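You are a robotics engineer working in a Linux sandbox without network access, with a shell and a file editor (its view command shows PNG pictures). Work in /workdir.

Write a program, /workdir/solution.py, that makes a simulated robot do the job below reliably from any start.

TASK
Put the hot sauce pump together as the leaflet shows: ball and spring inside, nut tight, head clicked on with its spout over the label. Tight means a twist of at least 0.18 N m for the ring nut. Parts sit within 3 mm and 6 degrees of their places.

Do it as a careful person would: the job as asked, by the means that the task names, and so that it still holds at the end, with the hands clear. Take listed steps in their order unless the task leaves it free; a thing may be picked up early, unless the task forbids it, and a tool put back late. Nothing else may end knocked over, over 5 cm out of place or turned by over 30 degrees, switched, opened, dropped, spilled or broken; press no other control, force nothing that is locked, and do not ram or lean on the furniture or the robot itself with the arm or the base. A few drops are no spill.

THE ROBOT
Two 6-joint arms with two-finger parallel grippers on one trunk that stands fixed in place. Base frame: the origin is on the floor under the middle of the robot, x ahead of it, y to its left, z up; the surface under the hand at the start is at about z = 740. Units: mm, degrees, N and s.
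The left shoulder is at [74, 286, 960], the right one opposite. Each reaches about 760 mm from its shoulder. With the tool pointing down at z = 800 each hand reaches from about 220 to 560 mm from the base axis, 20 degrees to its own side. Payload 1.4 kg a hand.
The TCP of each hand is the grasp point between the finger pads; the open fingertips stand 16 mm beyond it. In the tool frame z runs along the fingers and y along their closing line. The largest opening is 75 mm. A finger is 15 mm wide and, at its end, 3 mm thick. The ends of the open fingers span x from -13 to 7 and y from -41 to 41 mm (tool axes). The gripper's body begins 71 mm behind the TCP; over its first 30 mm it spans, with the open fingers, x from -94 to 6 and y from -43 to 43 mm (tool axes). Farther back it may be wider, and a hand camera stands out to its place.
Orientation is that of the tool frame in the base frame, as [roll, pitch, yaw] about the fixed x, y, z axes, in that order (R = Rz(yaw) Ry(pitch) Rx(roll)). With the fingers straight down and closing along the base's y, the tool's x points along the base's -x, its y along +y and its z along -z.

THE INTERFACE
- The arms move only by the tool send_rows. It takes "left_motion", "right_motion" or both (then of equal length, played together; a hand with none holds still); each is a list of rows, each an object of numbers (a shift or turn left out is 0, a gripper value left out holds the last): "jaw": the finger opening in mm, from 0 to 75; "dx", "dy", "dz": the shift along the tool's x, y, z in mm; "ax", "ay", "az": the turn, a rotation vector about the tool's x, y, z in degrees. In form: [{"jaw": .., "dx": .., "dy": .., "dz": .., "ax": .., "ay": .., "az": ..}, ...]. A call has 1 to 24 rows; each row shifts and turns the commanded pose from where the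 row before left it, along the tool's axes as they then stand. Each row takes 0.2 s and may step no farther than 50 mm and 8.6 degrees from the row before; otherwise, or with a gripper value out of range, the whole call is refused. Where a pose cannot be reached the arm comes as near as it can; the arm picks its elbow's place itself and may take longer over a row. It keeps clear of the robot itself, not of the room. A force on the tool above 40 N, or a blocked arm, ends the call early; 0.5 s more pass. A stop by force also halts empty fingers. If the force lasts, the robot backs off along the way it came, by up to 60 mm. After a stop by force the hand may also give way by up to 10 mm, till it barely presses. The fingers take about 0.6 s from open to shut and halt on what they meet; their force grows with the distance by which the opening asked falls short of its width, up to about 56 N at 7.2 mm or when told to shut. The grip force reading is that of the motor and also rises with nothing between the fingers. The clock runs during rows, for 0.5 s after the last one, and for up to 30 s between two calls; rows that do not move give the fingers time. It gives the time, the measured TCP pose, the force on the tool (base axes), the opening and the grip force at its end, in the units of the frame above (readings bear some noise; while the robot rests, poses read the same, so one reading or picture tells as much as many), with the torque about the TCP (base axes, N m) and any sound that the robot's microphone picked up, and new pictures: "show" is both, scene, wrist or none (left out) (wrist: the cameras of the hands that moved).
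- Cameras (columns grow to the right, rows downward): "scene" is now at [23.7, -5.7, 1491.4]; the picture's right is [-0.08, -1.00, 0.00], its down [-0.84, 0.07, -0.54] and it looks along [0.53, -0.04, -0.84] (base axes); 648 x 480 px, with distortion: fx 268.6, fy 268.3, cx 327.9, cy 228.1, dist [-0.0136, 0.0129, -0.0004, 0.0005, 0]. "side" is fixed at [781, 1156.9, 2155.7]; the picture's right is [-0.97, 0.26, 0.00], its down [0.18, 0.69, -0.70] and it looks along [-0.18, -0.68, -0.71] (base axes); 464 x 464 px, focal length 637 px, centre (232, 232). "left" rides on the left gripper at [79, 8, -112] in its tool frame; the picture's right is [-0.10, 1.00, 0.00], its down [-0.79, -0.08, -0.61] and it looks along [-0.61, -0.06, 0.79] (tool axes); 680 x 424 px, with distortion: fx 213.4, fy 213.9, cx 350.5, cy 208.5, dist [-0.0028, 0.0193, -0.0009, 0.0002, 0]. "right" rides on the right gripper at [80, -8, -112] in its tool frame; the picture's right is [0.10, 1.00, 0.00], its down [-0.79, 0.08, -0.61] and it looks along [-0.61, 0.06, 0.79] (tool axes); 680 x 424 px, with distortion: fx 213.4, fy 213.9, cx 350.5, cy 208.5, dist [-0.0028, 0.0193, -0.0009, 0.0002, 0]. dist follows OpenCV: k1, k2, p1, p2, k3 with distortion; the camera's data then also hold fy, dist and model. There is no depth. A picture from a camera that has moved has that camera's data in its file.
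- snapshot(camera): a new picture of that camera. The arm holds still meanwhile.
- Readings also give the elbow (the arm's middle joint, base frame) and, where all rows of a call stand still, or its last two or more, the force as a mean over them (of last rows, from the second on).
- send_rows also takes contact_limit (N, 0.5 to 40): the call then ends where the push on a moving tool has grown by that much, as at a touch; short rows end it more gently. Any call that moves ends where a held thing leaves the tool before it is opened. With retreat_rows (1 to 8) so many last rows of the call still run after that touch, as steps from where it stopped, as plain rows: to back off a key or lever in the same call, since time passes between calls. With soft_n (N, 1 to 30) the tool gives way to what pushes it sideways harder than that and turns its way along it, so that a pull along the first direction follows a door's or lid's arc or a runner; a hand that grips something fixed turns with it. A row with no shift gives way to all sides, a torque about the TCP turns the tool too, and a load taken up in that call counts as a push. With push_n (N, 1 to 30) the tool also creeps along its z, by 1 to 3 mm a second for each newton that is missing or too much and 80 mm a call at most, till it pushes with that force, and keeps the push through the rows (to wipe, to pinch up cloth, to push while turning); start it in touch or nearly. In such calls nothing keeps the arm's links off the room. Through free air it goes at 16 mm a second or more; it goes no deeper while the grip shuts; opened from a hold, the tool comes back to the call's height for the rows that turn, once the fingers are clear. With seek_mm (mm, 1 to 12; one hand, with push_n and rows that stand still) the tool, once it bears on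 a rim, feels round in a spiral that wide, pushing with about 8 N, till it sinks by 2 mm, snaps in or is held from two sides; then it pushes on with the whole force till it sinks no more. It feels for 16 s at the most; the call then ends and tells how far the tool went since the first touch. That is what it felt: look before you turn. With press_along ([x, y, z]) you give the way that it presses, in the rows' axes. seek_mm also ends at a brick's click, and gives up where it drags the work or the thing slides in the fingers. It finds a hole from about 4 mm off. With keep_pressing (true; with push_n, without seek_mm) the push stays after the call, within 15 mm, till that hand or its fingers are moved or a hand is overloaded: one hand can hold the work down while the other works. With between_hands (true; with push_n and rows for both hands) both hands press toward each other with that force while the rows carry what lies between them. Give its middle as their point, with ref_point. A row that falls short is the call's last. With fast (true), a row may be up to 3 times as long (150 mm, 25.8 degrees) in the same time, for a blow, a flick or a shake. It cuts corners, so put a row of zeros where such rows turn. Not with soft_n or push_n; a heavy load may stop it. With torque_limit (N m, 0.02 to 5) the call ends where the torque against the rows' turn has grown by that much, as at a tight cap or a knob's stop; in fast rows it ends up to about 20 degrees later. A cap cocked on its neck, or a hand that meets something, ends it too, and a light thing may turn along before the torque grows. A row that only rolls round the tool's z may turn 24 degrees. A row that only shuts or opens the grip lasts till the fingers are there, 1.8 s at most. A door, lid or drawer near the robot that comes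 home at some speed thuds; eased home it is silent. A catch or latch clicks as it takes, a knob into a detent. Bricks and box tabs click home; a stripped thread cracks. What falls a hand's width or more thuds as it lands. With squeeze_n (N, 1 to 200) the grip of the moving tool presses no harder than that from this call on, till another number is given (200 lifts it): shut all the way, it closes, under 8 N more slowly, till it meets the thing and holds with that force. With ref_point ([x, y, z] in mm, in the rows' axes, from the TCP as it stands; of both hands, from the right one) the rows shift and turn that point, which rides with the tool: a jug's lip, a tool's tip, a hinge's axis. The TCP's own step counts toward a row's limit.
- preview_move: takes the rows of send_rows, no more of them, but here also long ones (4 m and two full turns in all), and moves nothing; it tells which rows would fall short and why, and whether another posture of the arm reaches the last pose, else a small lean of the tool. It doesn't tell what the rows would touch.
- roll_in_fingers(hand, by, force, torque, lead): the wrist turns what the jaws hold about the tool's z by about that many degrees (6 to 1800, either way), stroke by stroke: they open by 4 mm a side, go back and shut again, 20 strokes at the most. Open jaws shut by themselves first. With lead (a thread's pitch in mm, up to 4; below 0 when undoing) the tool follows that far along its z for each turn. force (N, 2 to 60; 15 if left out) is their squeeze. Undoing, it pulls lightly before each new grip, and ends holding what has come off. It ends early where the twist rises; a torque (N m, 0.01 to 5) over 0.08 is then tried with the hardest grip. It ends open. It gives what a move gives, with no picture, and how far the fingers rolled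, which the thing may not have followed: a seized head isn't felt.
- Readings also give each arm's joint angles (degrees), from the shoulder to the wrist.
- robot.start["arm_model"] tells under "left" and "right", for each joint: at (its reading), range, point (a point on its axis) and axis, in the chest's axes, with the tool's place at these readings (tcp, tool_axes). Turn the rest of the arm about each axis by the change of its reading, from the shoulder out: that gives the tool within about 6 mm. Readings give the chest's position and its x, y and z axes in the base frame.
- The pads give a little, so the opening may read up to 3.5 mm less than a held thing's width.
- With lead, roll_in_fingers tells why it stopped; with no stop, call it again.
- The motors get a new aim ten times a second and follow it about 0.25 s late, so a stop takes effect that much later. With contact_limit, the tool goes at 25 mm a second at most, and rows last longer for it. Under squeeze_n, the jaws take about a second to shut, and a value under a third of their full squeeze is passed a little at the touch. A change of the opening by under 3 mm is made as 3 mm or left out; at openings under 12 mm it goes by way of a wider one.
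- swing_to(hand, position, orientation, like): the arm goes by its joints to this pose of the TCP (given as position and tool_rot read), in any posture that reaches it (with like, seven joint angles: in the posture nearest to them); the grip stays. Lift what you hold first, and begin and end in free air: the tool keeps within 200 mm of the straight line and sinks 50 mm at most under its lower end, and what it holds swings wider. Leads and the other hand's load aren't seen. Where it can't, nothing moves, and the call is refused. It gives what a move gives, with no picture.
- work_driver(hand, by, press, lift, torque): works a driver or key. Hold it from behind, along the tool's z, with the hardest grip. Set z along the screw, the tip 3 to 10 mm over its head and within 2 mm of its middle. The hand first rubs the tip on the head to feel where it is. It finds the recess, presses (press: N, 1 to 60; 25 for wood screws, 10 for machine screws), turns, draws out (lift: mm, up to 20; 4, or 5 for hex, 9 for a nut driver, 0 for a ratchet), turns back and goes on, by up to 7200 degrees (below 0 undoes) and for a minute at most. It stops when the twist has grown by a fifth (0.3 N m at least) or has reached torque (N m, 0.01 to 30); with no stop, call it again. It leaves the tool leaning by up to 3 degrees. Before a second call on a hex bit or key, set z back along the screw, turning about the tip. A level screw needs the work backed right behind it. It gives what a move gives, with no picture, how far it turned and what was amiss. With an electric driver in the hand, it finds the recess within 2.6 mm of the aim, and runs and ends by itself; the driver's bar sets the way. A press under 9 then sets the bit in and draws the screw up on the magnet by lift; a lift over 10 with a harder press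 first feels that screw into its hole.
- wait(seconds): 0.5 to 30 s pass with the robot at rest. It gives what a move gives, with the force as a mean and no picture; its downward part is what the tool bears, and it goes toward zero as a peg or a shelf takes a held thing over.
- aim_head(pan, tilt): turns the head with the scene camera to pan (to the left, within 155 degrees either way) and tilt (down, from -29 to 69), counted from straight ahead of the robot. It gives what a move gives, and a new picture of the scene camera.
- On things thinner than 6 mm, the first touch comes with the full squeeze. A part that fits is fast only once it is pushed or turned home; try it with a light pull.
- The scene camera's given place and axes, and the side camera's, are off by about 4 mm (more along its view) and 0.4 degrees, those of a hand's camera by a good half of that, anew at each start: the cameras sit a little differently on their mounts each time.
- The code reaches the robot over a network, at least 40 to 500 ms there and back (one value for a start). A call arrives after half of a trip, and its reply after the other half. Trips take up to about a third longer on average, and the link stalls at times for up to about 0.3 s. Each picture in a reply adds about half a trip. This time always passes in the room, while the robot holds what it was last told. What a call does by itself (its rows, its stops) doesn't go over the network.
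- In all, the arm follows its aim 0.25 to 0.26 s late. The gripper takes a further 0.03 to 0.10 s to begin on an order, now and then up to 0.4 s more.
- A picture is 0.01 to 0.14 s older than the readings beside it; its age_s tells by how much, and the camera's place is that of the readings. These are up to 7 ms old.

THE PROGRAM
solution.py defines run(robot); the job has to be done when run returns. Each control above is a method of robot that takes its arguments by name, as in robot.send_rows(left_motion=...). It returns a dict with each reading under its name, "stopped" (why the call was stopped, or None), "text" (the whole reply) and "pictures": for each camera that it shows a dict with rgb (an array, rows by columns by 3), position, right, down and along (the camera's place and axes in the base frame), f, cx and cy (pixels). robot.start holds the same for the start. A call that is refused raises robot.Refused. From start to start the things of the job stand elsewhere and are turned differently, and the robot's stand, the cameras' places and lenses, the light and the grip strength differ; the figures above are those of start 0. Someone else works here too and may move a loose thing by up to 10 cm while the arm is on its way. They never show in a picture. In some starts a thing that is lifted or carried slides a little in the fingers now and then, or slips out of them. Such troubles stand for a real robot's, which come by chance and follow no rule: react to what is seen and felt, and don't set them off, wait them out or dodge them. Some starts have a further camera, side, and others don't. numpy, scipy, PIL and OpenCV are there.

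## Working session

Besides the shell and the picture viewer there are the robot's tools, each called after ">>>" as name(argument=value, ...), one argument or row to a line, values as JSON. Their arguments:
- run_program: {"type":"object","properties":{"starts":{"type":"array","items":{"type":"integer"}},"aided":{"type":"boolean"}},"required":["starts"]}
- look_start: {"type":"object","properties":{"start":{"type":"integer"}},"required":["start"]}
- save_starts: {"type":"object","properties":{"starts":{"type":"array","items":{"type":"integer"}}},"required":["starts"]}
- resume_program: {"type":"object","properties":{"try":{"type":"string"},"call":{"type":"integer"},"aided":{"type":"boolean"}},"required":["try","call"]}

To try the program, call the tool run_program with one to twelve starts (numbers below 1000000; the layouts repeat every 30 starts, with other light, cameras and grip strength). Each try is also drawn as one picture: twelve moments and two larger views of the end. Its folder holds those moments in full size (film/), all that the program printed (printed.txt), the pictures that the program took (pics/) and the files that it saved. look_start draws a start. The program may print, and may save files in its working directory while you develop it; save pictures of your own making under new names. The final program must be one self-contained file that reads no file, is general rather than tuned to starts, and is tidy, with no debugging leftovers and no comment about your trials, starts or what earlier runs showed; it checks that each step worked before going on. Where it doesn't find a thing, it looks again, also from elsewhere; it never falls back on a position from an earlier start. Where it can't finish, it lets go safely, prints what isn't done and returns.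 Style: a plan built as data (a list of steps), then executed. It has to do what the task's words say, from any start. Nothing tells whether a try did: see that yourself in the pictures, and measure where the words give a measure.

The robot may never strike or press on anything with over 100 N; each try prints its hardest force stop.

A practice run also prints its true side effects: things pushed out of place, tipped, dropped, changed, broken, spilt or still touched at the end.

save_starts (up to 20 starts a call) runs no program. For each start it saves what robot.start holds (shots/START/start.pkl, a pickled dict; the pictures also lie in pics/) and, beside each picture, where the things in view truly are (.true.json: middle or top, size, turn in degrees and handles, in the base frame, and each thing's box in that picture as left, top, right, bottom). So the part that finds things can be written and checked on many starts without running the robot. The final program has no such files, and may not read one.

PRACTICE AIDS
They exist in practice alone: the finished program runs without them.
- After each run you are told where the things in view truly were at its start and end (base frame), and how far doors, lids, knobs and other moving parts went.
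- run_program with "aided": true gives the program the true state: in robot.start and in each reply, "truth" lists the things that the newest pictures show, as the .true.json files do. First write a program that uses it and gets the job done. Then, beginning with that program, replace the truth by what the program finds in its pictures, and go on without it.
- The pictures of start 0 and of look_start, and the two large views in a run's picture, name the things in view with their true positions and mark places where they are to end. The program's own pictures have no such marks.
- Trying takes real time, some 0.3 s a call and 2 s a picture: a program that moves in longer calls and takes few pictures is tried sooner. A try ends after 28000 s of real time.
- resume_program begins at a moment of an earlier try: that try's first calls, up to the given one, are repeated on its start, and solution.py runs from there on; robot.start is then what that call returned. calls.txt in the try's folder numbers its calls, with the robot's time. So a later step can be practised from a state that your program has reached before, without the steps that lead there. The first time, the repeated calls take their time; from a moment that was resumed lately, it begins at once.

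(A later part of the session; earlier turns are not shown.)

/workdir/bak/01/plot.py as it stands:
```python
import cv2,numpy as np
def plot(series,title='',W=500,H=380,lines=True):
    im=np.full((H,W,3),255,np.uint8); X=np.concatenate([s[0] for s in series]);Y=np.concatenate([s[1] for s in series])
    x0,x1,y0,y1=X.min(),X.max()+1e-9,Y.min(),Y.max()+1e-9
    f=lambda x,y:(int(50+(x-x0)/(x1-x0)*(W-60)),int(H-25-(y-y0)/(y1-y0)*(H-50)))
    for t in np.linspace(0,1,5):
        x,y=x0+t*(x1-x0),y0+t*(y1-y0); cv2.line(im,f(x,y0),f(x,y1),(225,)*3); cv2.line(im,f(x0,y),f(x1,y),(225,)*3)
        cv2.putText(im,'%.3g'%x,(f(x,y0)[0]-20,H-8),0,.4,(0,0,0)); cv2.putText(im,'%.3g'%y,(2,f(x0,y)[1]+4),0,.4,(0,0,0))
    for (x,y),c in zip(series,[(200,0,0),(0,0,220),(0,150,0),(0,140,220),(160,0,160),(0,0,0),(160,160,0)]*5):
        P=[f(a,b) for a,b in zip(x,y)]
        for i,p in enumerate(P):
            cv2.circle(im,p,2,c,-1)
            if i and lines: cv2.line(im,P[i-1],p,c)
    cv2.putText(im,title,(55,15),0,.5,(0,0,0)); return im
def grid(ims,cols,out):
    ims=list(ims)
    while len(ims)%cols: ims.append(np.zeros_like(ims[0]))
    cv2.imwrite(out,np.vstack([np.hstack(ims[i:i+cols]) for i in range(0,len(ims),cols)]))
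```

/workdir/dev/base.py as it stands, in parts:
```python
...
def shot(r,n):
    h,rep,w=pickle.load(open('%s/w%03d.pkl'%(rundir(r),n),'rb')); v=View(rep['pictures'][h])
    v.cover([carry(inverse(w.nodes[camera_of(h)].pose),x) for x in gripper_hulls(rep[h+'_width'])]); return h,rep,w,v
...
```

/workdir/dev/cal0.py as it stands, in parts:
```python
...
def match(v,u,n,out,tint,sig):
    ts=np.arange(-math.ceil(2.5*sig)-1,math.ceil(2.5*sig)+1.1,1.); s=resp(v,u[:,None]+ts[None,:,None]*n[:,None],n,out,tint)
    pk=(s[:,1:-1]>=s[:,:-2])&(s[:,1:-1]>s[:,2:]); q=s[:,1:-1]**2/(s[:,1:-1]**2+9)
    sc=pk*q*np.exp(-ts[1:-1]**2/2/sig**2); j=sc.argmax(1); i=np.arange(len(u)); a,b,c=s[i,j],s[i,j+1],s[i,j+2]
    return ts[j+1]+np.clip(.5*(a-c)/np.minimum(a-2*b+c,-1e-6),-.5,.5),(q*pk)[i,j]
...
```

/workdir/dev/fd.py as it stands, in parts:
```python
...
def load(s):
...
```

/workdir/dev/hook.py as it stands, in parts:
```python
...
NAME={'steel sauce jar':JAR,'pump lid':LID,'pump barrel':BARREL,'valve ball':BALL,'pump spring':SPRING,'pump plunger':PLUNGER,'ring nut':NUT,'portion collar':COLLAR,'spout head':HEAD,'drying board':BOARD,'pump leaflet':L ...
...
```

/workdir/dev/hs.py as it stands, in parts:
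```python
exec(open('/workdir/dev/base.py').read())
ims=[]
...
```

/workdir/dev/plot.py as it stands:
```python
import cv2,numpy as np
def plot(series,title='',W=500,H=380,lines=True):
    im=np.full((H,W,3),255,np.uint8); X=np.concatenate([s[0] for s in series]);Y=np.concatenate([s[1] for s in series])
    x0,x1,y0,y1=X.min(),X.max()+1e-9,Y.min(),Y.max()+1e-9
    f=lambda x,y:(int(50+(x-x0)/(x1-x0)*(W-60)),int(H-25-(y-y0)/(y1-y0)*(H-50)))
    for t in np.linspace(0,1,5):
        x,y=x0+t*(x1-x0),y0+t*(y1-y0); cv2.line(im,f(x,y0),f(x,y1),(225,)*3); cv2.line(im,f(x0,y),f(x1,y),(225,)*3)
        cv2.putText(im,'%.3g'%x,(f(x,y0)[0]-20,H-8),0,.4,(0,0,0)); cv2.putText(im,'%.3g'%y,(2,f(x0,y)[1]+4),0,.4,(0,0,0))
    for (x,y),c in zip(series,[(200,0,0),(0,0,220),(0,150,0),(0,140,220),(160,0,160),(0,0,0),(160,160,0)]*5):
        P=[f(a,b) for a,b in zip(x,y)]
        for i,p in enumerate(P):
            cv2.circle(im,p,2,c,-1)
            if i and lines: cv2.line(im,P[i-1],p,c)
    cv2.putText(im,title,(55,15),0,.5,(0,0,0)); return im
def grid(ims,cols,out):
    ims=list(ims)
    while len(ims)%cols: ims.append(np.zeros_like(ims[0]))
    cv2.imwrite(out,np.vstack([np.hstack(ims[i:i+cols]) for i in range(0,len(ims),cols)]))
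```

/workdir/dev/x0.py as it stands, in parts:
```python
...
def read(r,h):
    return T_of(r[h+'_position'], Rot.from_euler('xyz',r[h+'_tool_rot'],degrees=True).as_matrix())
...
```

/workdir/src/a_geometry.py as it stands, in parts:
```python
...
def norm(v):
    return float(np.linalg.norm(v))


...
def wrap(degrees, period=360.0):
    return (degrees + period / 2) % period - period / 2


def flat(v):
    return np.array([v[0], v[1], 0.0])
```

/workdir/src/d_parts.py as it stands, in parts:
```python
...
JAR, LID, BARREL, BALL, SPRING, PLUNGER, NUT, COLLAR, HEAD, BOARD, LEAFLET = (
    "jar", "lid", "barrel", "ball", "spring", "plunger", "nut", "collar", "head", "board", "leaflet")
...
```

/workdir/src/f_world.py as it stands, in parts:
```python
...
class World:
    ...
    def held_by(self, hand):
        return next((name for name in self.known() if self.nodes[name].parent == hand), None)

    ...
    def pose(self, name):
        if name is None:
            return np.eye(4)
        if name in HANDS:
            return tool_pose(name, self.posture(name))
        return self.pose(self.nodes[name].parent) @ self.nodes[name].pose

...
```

```bash
cd /workdir && python dev/ov.py 048:159 3 0.45 - 45 48 49 56 79 86; cat dev/ov.py | head -20; sed -n '/===== bring/,/===== put the lid/p' runs/048_start159/out.txt | grep -E "jar" | cut -c1-150 | tail -22; cat src/e_view.py | sed -n '/^def edges_in/,$p'
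```

```text
import sys,cv2,numpy as np,glob
# ov.py run cols scale crop n...
run='/workdir/runs/%s_start%s'%tuple(sys.argv[1].split(':')); cols=int(sys.argv[2]); sc=float(sys.argv[3]); crop=sys.argv[4]; ims=[]
crop={'-':'0,0,1360,848','c':'330,230,1030,800','z':'480,300,880,700'}.get(crop,crop); x0,y0,x1,y1=map(int,crop.split(','))
for n in sys.argv[5:]:
    i=cv2.resize(cv2.imread('%s/o%03d.jpg'%(run,int(n)))[y0:y1,x0:x1],None,fx=sc,fy=sc,interpolation=cv2.INTER_AREA); cv2.putText(i,n,(3,16),0,.6,(0,255,255),2); ims.append(i)
while len(ims)%cols: ims.append(np.zeros_like(ims[0]))
cv2.imwrite('/workdir/v/a.png',np.vstack([np.hstack(ims[i:i+cols]) for i in range(0,len(ims),cols)]))
    pic 31 r board 0.64 jar 0.54 nut 0.81 plunger 0.56
    pic 32 r board 0.64 jar 0.49 nut 0.79 plunger 0.55
    pic 33 r board 0.61 jar 0.46 nut 0.65 plunger 0.59
    pic 34 r board 0.61 jar 0.46 nut 0.69 plunger 0.54
    pic 35 r board 0.53 jar 0.57
   after drag_jar jar [496, 58] z[740, 853] yaw-99.0 tilt0
  [77 288s] jar path [[508.7686963396289, 38.743560949092554], [313.7686963396289, 53.743560949092554]] []
    pic 36 r lid 0.59 jar 0.64
    pic 37 r lid 0.65 jar 0.59
    pic 38 r lid 0.74 jar 0.63
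    pic 39 r lid 0.71 jar 0.65
    pic 40 r lid 0.58 jar 0.61
   after drag_jar jar [325, 59] z[740, 853] yaw-103.0 tilt0
  [96 342s] jar path [[337.4947261906651, 47.914439299931416], [307.4947261906651, 47.914439299931416]] []
    pic 41 r lid 0.74 jar 0.68
    pic 42 r lid 0.69 jar 0.63
    pic 43 r jar 0.60
    pic 44 r jar 0.72
   after drag_jar jar [312, 60] z[740, 853] yaw-101.0 tilt0
  [109 375s] jar path [[323.5705784517058, 50.68022092814798], [323.5705784517058, 50.68022092814798]] []
  TRUTH jar [312, 60] z[740, 853] yaw-101.0 tilt0 cpu 13
===== put the lid on the jar
def edges_in(view, shape, pose, blockers=(), spacing=2.5):
    eye = inverse(pose)[:3, 3]
    points, tangents, outward, outline = shape.edges(eye, max(1.0, spacing * norm(eye) / view.focal[0]))
    facing = shape.depth(eye, points + 0.15 * outward + 0.3 * unit(eye - points)) < 0.05
    points, tangents, outward, outline = points[facing], tangents[facing], outward[facing], outline[facing]
    outline = outline > (shape.depth(eye, eye + 3 * (points + 0.7 * outward - eye)) > 0.05)
    if shape.tint is WIRY:
        points, tangents, outward, outline = points[outline], tangents[outline], outward[outline], outline[outline]
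    ahead = carry(pose, points)
    seen = view.shows(ahead)
    for other, back in blockers:
        if seen.any():
            seen[seen] = other.depth(back[:3, 3], carry(back, ahead[seen])) < 0.8
    pixels = view.pixels(ahead[seen])
    normals = unit(view.pixels(carry(pose, points[seen] + 0.1 * tangents[seen])) - pixels)[:, ::-1] * (-1, 1)
    side = ((view.pixels(carry(pose, points[seen] + 0.1 * outward[seen])) - pixels) * normals).sum(1)
    return Edges(points[seen], pixels, normals * np.sign(side)[:, None], outline[seen], seen.sum() / max(len(seen), 1))


def nearest_edges(view, edges, tint, reach):
    """For each edge point the offset along its normal to the likeliest edge in the picture, and its weight."""
    offsets = np.arange(-math.ceil(2.5 * reach) - 1, math.ceil(2.5 * reach) + 2.0)
    places = edges.pixels[:, None] + offsets[:, None] * edges.normals[:, None]
    value = view.strength(places, edges.normals[:, None], edges.outline[:, None], tint)
    inner = value[:, 1:-1]
    weight = ((inner >= value[:, :-2]) & (inner > value[:, 2:])) * inner ** 2 / (inner ** 2 + view.knee ** 2)
    i, j = np.arange(len(value)), (weight * np.exp(-0.5 * (offsets[1:-1] / reach) ** 2)).argmax(1)
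    a, b, c = value[i, j], value[i, j + 1], value[i, j + 2]
    return offsets[j + 1] + np.clip(0.5 * (a - c) / np.minimum(a - 2 * b + c, -1e-6), -0.5, 0.5), weight[i, j]


def pixel_rates(view, edges, pose):
    """How far each edge point moves along its normal as the pose is nudged."""
    ahead = carry(pose, edges.points)
    lateral = edges.normals * view.focal / ahead[:, 2:]
    rates = np.c_[lateral, -(lateral * ahead[:, :2]).sum(1) / ahead[:, 2]]
    return np.c_[rates, np.radians(np.cross(ahead - pose[:3, 3], rates))]


@dataclass
class Fit:
    """A shape fitted to a view. For a step s from the expected pose, its misfit is s.weight.s - 2 pull.s."""
    pose: np.ndarray
    score: float = 0.0
    weight: np.ndarray = None
    pull: np.ndarray = None
    edges: Edges = None
    surprise: float = 0.0       # standard deviations from the expected pose


def fit_from(view, shape, pose, expected, spread, blockers, reaches):
    prior = np.zeros((7, 7))
    prior[:6, :6], prior[6, 6] = np.linalg.inv(spread), (WIRY_BIAS if shape.tint is WIRY else OUTLINE_BIAS) ** -2
    bias = 0.0
    for reach in reaches:
        edges = edges_in(view, shape, pose, blockers)
        if len(edges.points) < 6:
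            return Fit(pose)
        offsets, strength = nearest_edges(view, edges, shape.tint, reach)
        rates, step = np.c_[pixel_rates(view, edges, pose), edges.outline], np.r_[np.zeros(6), bias]
        so_far = np.r_[gap(pose, expected), 0.0]
        for _ in range(3):
            weights = strength / (1 + ((rates @ step - offsets) / (0.6 * reach)) ** 2) / EDGE_NOISE ** 2
            weight, pull = rates.T @ (rates * weights[:, None]), rates.T @ (weights * offsets)
            step = np.linalg.solve(weight + prior, pull - prior @ so_far)
        pose, bias = nudged(pose, step[:6]), step[6]
    surprise = math.sqrt(gap(pose, expected) @ prior[:6, :6] @ gap(pose, expected))
    if surprise > FARFETCHED:
        return Fit(expected, edges=edges)
    score = float(np.mean(strength * np.exp(-0.5 * ((rates @ step - offsets) / (0.9 if shape.tint is WIRY else 0.6)) ** 2)))
    pull = pull + weight @ so_far
    through_bias = weight[:6, 6] / (weight[6, 6] + prior[6, 6])
    weight, pull = weight[:6, :6] - np.outer(through_bias, weight[6, :6]), pull[:6] - through_bias * pull[6]
    return Fit(pose, score, weight, pull, edges, surprise)


def likely_shifts(view, shape, pose, spread, blockers):
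    """The likeliest nudges of the pose, within its spread, that slide the shape's image onto edges."""
    edges = edges_in(view, shape, pose, blockers, 4.0)
    if len(edges.points) < 5:
        return []
    middle = carry(pose, edges.points).mean(0)
    rates = pixel_rates(view, Edges(np.tile(edges.points.mean(0), (2, 1)), None, np.eye(2), None, 1), pose)
    scatter = rates @ spread @ rates.T + 0.3 * np.eye(2)
    reach = np.minimum(3.2 * np.sqrt(np.diag(scatter)), 45.0)
    if reach.max() < 3.5:
        return [np.zeros(6)]
    stride = 1.0 if reach.max() < 15 or middle[2] > 12 * np.ptp(edges.points, axis=0).max() else 1.5
    grid = np.stack(np.meshgrid(*[stride * np.arange(-int(r / stride), int(r / stride) + 1) for r in reach]), -1)
    pick = slice(None, None, len(edges.points) // 90 + 1)
    value = view.strength(edges.pixels[pick, None, None] + grid, edges.normals[pick, None, None],
                          edges.outline[pick, None, None], shape.tint)
    value = cv2.GaussianBlur((value / (value + 1.5 * view.knee)).mean(0), (0, 0), 0.9)
    value *= np.exp(-0.02 * np.einsum("...i,ij,...j", grid, np.linalg.inv(scatter), grid))
    peaks = np.argwhere(value == ndimage.maximum_filter(value, 5))
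    peaks = sorted(map(tuple, peaks), key=lambda p: -value[p])[:3]
    return [spread @ rates.T @ np.linalg.solve(scatter, grid[p]) for p in peaks if value[p] >= 0.6 * value[peaks[0]]]


def fit_shape(view, shape, expected, spread, blockers=()):
    """The best fit of a shape whose pose is expected with this covariance."""
    edges = edges_in(view, shape, expected, blockers, 6.0)
    if len(edges.points) < 4:
        return Fit(expected)
    rates = pixel_rates(view, edges, expected)
    doubt = math.sqrt(np.einsum("ij,jk,ik->i", rates, spread, rates).max())
    widest = min(doubt, 0.08 * np.ptp(edges.pixels, axis=0).max())
    reaches = [r for r in (6, 4, 3, 2) if r < 1.5 * widest] + [1.4, 1, 1]
    fits = [fit_from(view, shape, nudged(expected, step), expected, spread, blockers, reaches)
            for step in likely_shifts(view, shape, expected, spread, blockers)]
    return max(fits + [Fit(expected, edges=edges)], key=lambda fit: fit.score)
```

View /workdir/v/a.png

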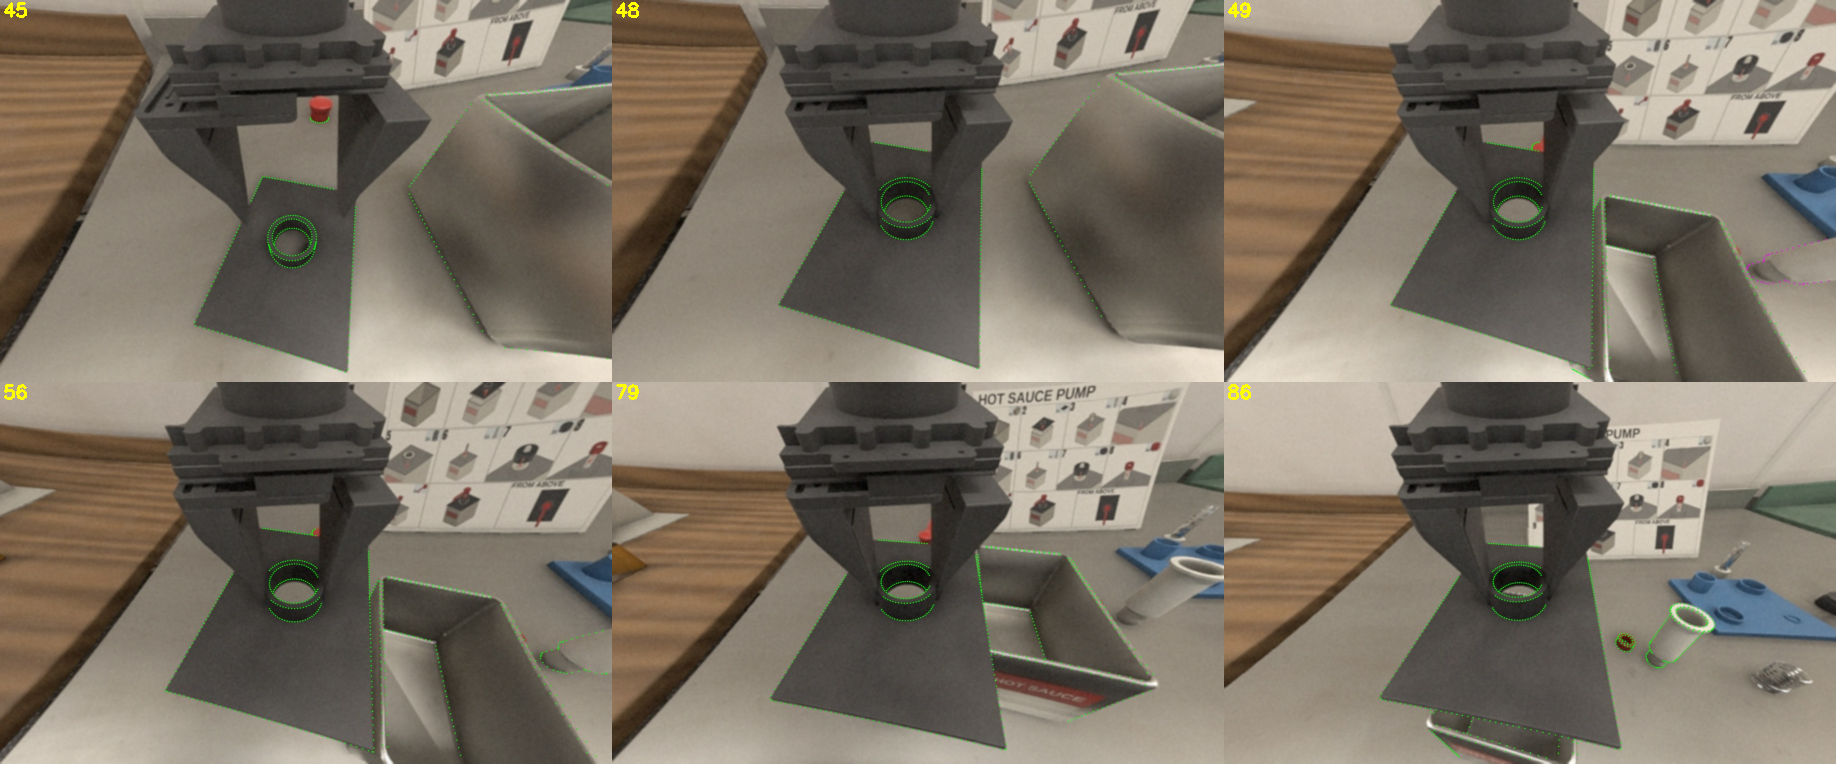

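```bash
cd /workdir && cat > dev/lu.py <<'E'
exec(open('/workdir/dev/base.py').read())
import re
for d in sorted(glob.glob('/workdir/runs/0[34]*')):
    try: L=open(d+'/out.txt').read().split('===== put the lid')[1].split('=====')[0].splitlines()
    except Exception: continue
    pic=None; T={}; van=None; last=None
    for l in L:
        m=re.match(r'\s+pic (\d+) (\w) (.*)',l)
        if m:
            pic=int(m[1])
            try: h,rep,w=pickle.load(open('%s/w%03d.pkl'%(d,pic),'rb'))
            except Exception: break
            for t in rep.get('truth') or []: T[NAME.get(t['name'])]=t
            if w.held_by(h)==LID and 'jar' in m[3] and norm(flat(w.pose(LID)[:3,3]-w.pose(JAR)[:3,3]))>30: van=(w.pose(LID)[:2,3]-w.pose(JAR)[:2,3]).round()
        if 'brought 118' in l and JAR in T:
            e=np.array([float(x) for x in l.split('[')[-1].strip(' ]').split()])
            tr=np.r_[np.subtract(T[LID]['centre'][:2],T[JAR]['centre'][:2]),wrap(T[LID]['yaw']-T[JAR]['yaw'],180)]
            last=(tr,tr-e[[0,1,5]],T[LID]['tilt'])
        if 'brought 106' in l and last:
            print(d[-12:],h[0],'true',last[0],'err',last[1].round(1),'tilt',last[2],'van',van,'z',l.split('[')[-1].split()[2],'jaryaw',T[JAR]['yaw']); last=None
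E
OMP_NUM_THREADS=1 python dev/lu.py
```

```text
/031_start77 l true [0. 0. 1.] err [ 0.4 -0.6  0.9] tilt 1 van [ 46. -10.] z 2.02 jaryaw -4.0
/031_start79 l true [-1. -2.  0.] err [-0.2 -1.7  0.2] tilt 0 van [-36. -34.] z 3.96 jaryaw -94.0
/031_start81 l true [ 0. -1.  0.] err [-0.6 -0.2 -0.2] tilt 0 van [90. 94.] z 1.13 jaryaw -1.0
/031_start82 l true [-1.  1.  1.] err [-0.7 -0.1  1. ] tilt 0 van [ 47. -11.] z 2.76 jaryaw 7.0
/031_start83 l true [0. 0. 0.] err [-0.1 -0.3 -0. ] tilt 0 van [ 12. -49.] z 1.75 jaryaw -112.0
/031_start86 l true [ 0. -2.  1.] err [-0.6 -1.8  1. ] tilt 1 van [92. 94.] z 1.63 jaryaw 72.0
/038_start77 r true [ 257. -136.   64.] err [ 255.7 -136.3   64.1] tilt 10 van [ 91. -94.] z 3.34 jaryaw -5.0
040_start106 l true [0. 0. 1.] err [ 0.6 -0.9  1.1] tilt 0 van [92. 92.] z 1.45 jaryaw -127.0
040_start109 l true [-1. -1.  1.] err [-0.1 -1.3  0.9] tilt 0 van [ 34. -33.] z 3.12 jaryaw -94.0
040_start110 l true [0. 2. 0.] err [-0.5  2.  -0.2] tilt 1 van [-93. -91.] z 1.15 jaryaw 44.0
040_start111 l true [-1.  1.  1.] err [0.1 0.9 0.7] tilt 0 van [90. 93.] z 1.67 jaryaw -12.0
040_start117 l true [-1.  1. -1.] err [-0.8  1.  -1.4] tilt 1 van [-91.  94.] z 2.02 jaryaw 51.0
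040_start118 l true [-1.  1.  1.] err [-0.1  0.4  0.9] tilt 0 van [90. 94.] z 1.54 jaryaw -95.0
043_start112 l true [-1.  1.  0.] err [-1.   0.2 -0. ] tilt 2 van [47. -9.] z 6.56 jaryaw 7.0
043_start112 l true [0. 1. 0.] err [-0.1  0.2 -0. ] tilt 0 van [ 48. -11.] z 2. jaryaw 7.0
043_start113 l true [ 0. -1.  0.] err [ 0.5 -0.7 -0.1] tilt 0 van [22. 88.] z 0.69 jaryaw -112.0
043_start114 l true [-1. -1. -1.] err [-0.2 -0.6 -1. ] tilt 0 van [ 12. -48.] z 1. jaryaw -15.0
043_start115 l true [-2. -1.  0.] err [-2.1 -1.  -0.1] tilt 0 van [-50. -12.] z 1.63 jaryaw 101.0
043_start136 l true [ 0. -1.  1.] err [-0.2 -1.2  1. ] tilt 1 van [-91. -90.] z 1.31 jaryaw -128.0
043_start147 l true [0. 1. 0.] err [ 0.   0.5 -0.1] tilt 1 van [-92.  95.] z 1.21 jaryaw 49.0
044_start125 l true [0. 1. 0.] err [1.  0.6 0. ] tilt 1 van [-34. 129.] z 4.49 jaryaw -116.0
044_start126 l true [0. 0. 1.] err [-0.3 -0.4  0.7] tilt 1 van [63. 65.] z 3.09 jaryaw -91.0
044_start133 l true [1. 0. 1.] err [ 0.2 -0.4  1.2] tilt 0 van [90. 92.] z 1.19 jaryaw 101.0
044_start135 l true [ 1. -1.  0.] err [ 0.9 -0.4  0. ] tilt 0 van [-92. -92.] z 1.57 jaryaw -125.0
044_start138 l true [-1. -2. -2.] err [-0.5 -1.4 -1.8] tilt 1 van [90. 90.] z 7.83 jaryaw -90.0
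044_start138 l true [-1. -1.  0.] err [-0.5 -1.4  0.2] tilt 0 van [91. 95.] z 3.86 jaryaw -90.0
044_start145 l true [ 3. -1.  1.] err [ 2.5 -0.8  0.9] tilt 1 van [-91.  93.] z 7.72 jaryaw 98.0
044_start145 l true [ 2. -1.  1.] err [ 2.4 -0.8  1.1] tilt 1 van [-92.  94.] z 3.25 jaryaw 98.0
046_start150 l true [ 0. -2.  0.] err [ 0.8 -1.7  0. ] tilt 1 van [89. 94.] z 11.08 jaryaw -117.0
046_start150 l true [1. 0. 0.] err [ 0.1 -0.5  0. ] tilt 1 van [90. 95.] z 3.13 jaryaw -117.0
046_start151 l true [ 0. -3.  0.] err [-0.1 -2.6  0. ] tilt 0 van [92. 93.] z 8.46 jaryaw 78.0
046_start151 l true [ 0. -1.  0.] err [ 0.3 -1.8 -0.1] tilt 0 van [92. 92.] z 1.64 jaryaw 78.0
046_start152 l true [ 2. -1.  0.] err [ 0.9 -1.  -0.2] tilt 1 van [-33. 125.] z 0.61 jaryaw 32.0
046_start157 l true [-4.  0.  0.] err [-3.3  0.2  0.1] tilt 2 van [62. 64.] z 4.44 jaryaw -177.0
046_start160 l true [-1.  0.  0.] err [ 0.1 -0.2  0. ] tilt 1 van [34. 37.] z 2.94 jaryaw -170.0
046_start179 l true [-2.  3.  0.] err [-2.5  2.1  0.1] tilt 1 van [92. 92.] z 0.88 jaryaw 8.0
047_start157 r true [-1.  1.  0.] err [-1.4  0.9  0.1] tilt 0 van [ 91. -93.] z 2.82 jaryaw -177.0
048_start153 l true [ 0. -2.  0.] err [ 0.1 -3.1  0. ] tilt 1 van [90. 92.] z 10.06 jaryaw -73.0
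048_start153 l true [ 2. -2.  0.] err [ 1.2 -2.1 -0.1] tilt 1 van [90. 95.] z 2.7 jaryaw -73.0
048_start154 r true [1. 1. 0.] err [ 0.6  0.1 -0.2] tilt 1 van [-36. 123.] z 0.8 jaryaw 90.0
048_start158 l true [-3.  2.  0.] err [-2.7  1.6  0.1] tilt 1 van [91. 93.] z 3.24 jaryaw -89.0
048_start159 l true [-3. -2.  2.] err [-2.8 -3.   2.1] tilt 0 van [ 35. 126.] z 7.88 jaryaw -101.0
048_start159 l true [-1. -1.  3.] err [-0.1 -0.9  3.1] tilt 0 van [ 33. 127.] z 8.36 jaryaw -101.0
048_start159 l true [0. 0. 3.] err [ 0.8 -0.6  2.8] tilt 0 van [ 33. 126.] z 8.63 jaryaw -101.0
048_start159 l true [-1. -1.  3.] err [-0.2 -1.   3.1] tilt 0 van [ 33. 126.] z 9.19 jaryaw -101.0
048_start159 l true [ 0. -1.  3.] err [ 0.1 -0.8  2.9] tilt 0 van [-35. 127.] z 9.89 jaryaw -101.0
048_start159 l true [-3. -2.  0.] err [-2.5 -2.   0.2] tilt 0 van [ 34. 126.] z 8.69 jaryaw -101.0
048_start159 l true [-3. -2.  0.] err [-2.6 -1.7  0.1] tilt 0 van [ 34. 126.] z 8.68 jaryaw -101.0
048_start159 l true [-2. -1.  0.] err [-1.9 -1.9 -0.2] tilt 0 van [ 33. 127.] z 2.28 jaryaw -101.0
048_start161 l true [ 0. -1.  1.] err [-0.1 -0.4  1. ] tilt 0 van [-37. -33.] z 2.59 jaryaw 20.0
048_start162 l true [ 0. -1.  0.] err [ 0.8 -0.6  0.1] tilt 0 van [62. 65.] z 1.13 jaryaw -97.0
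```

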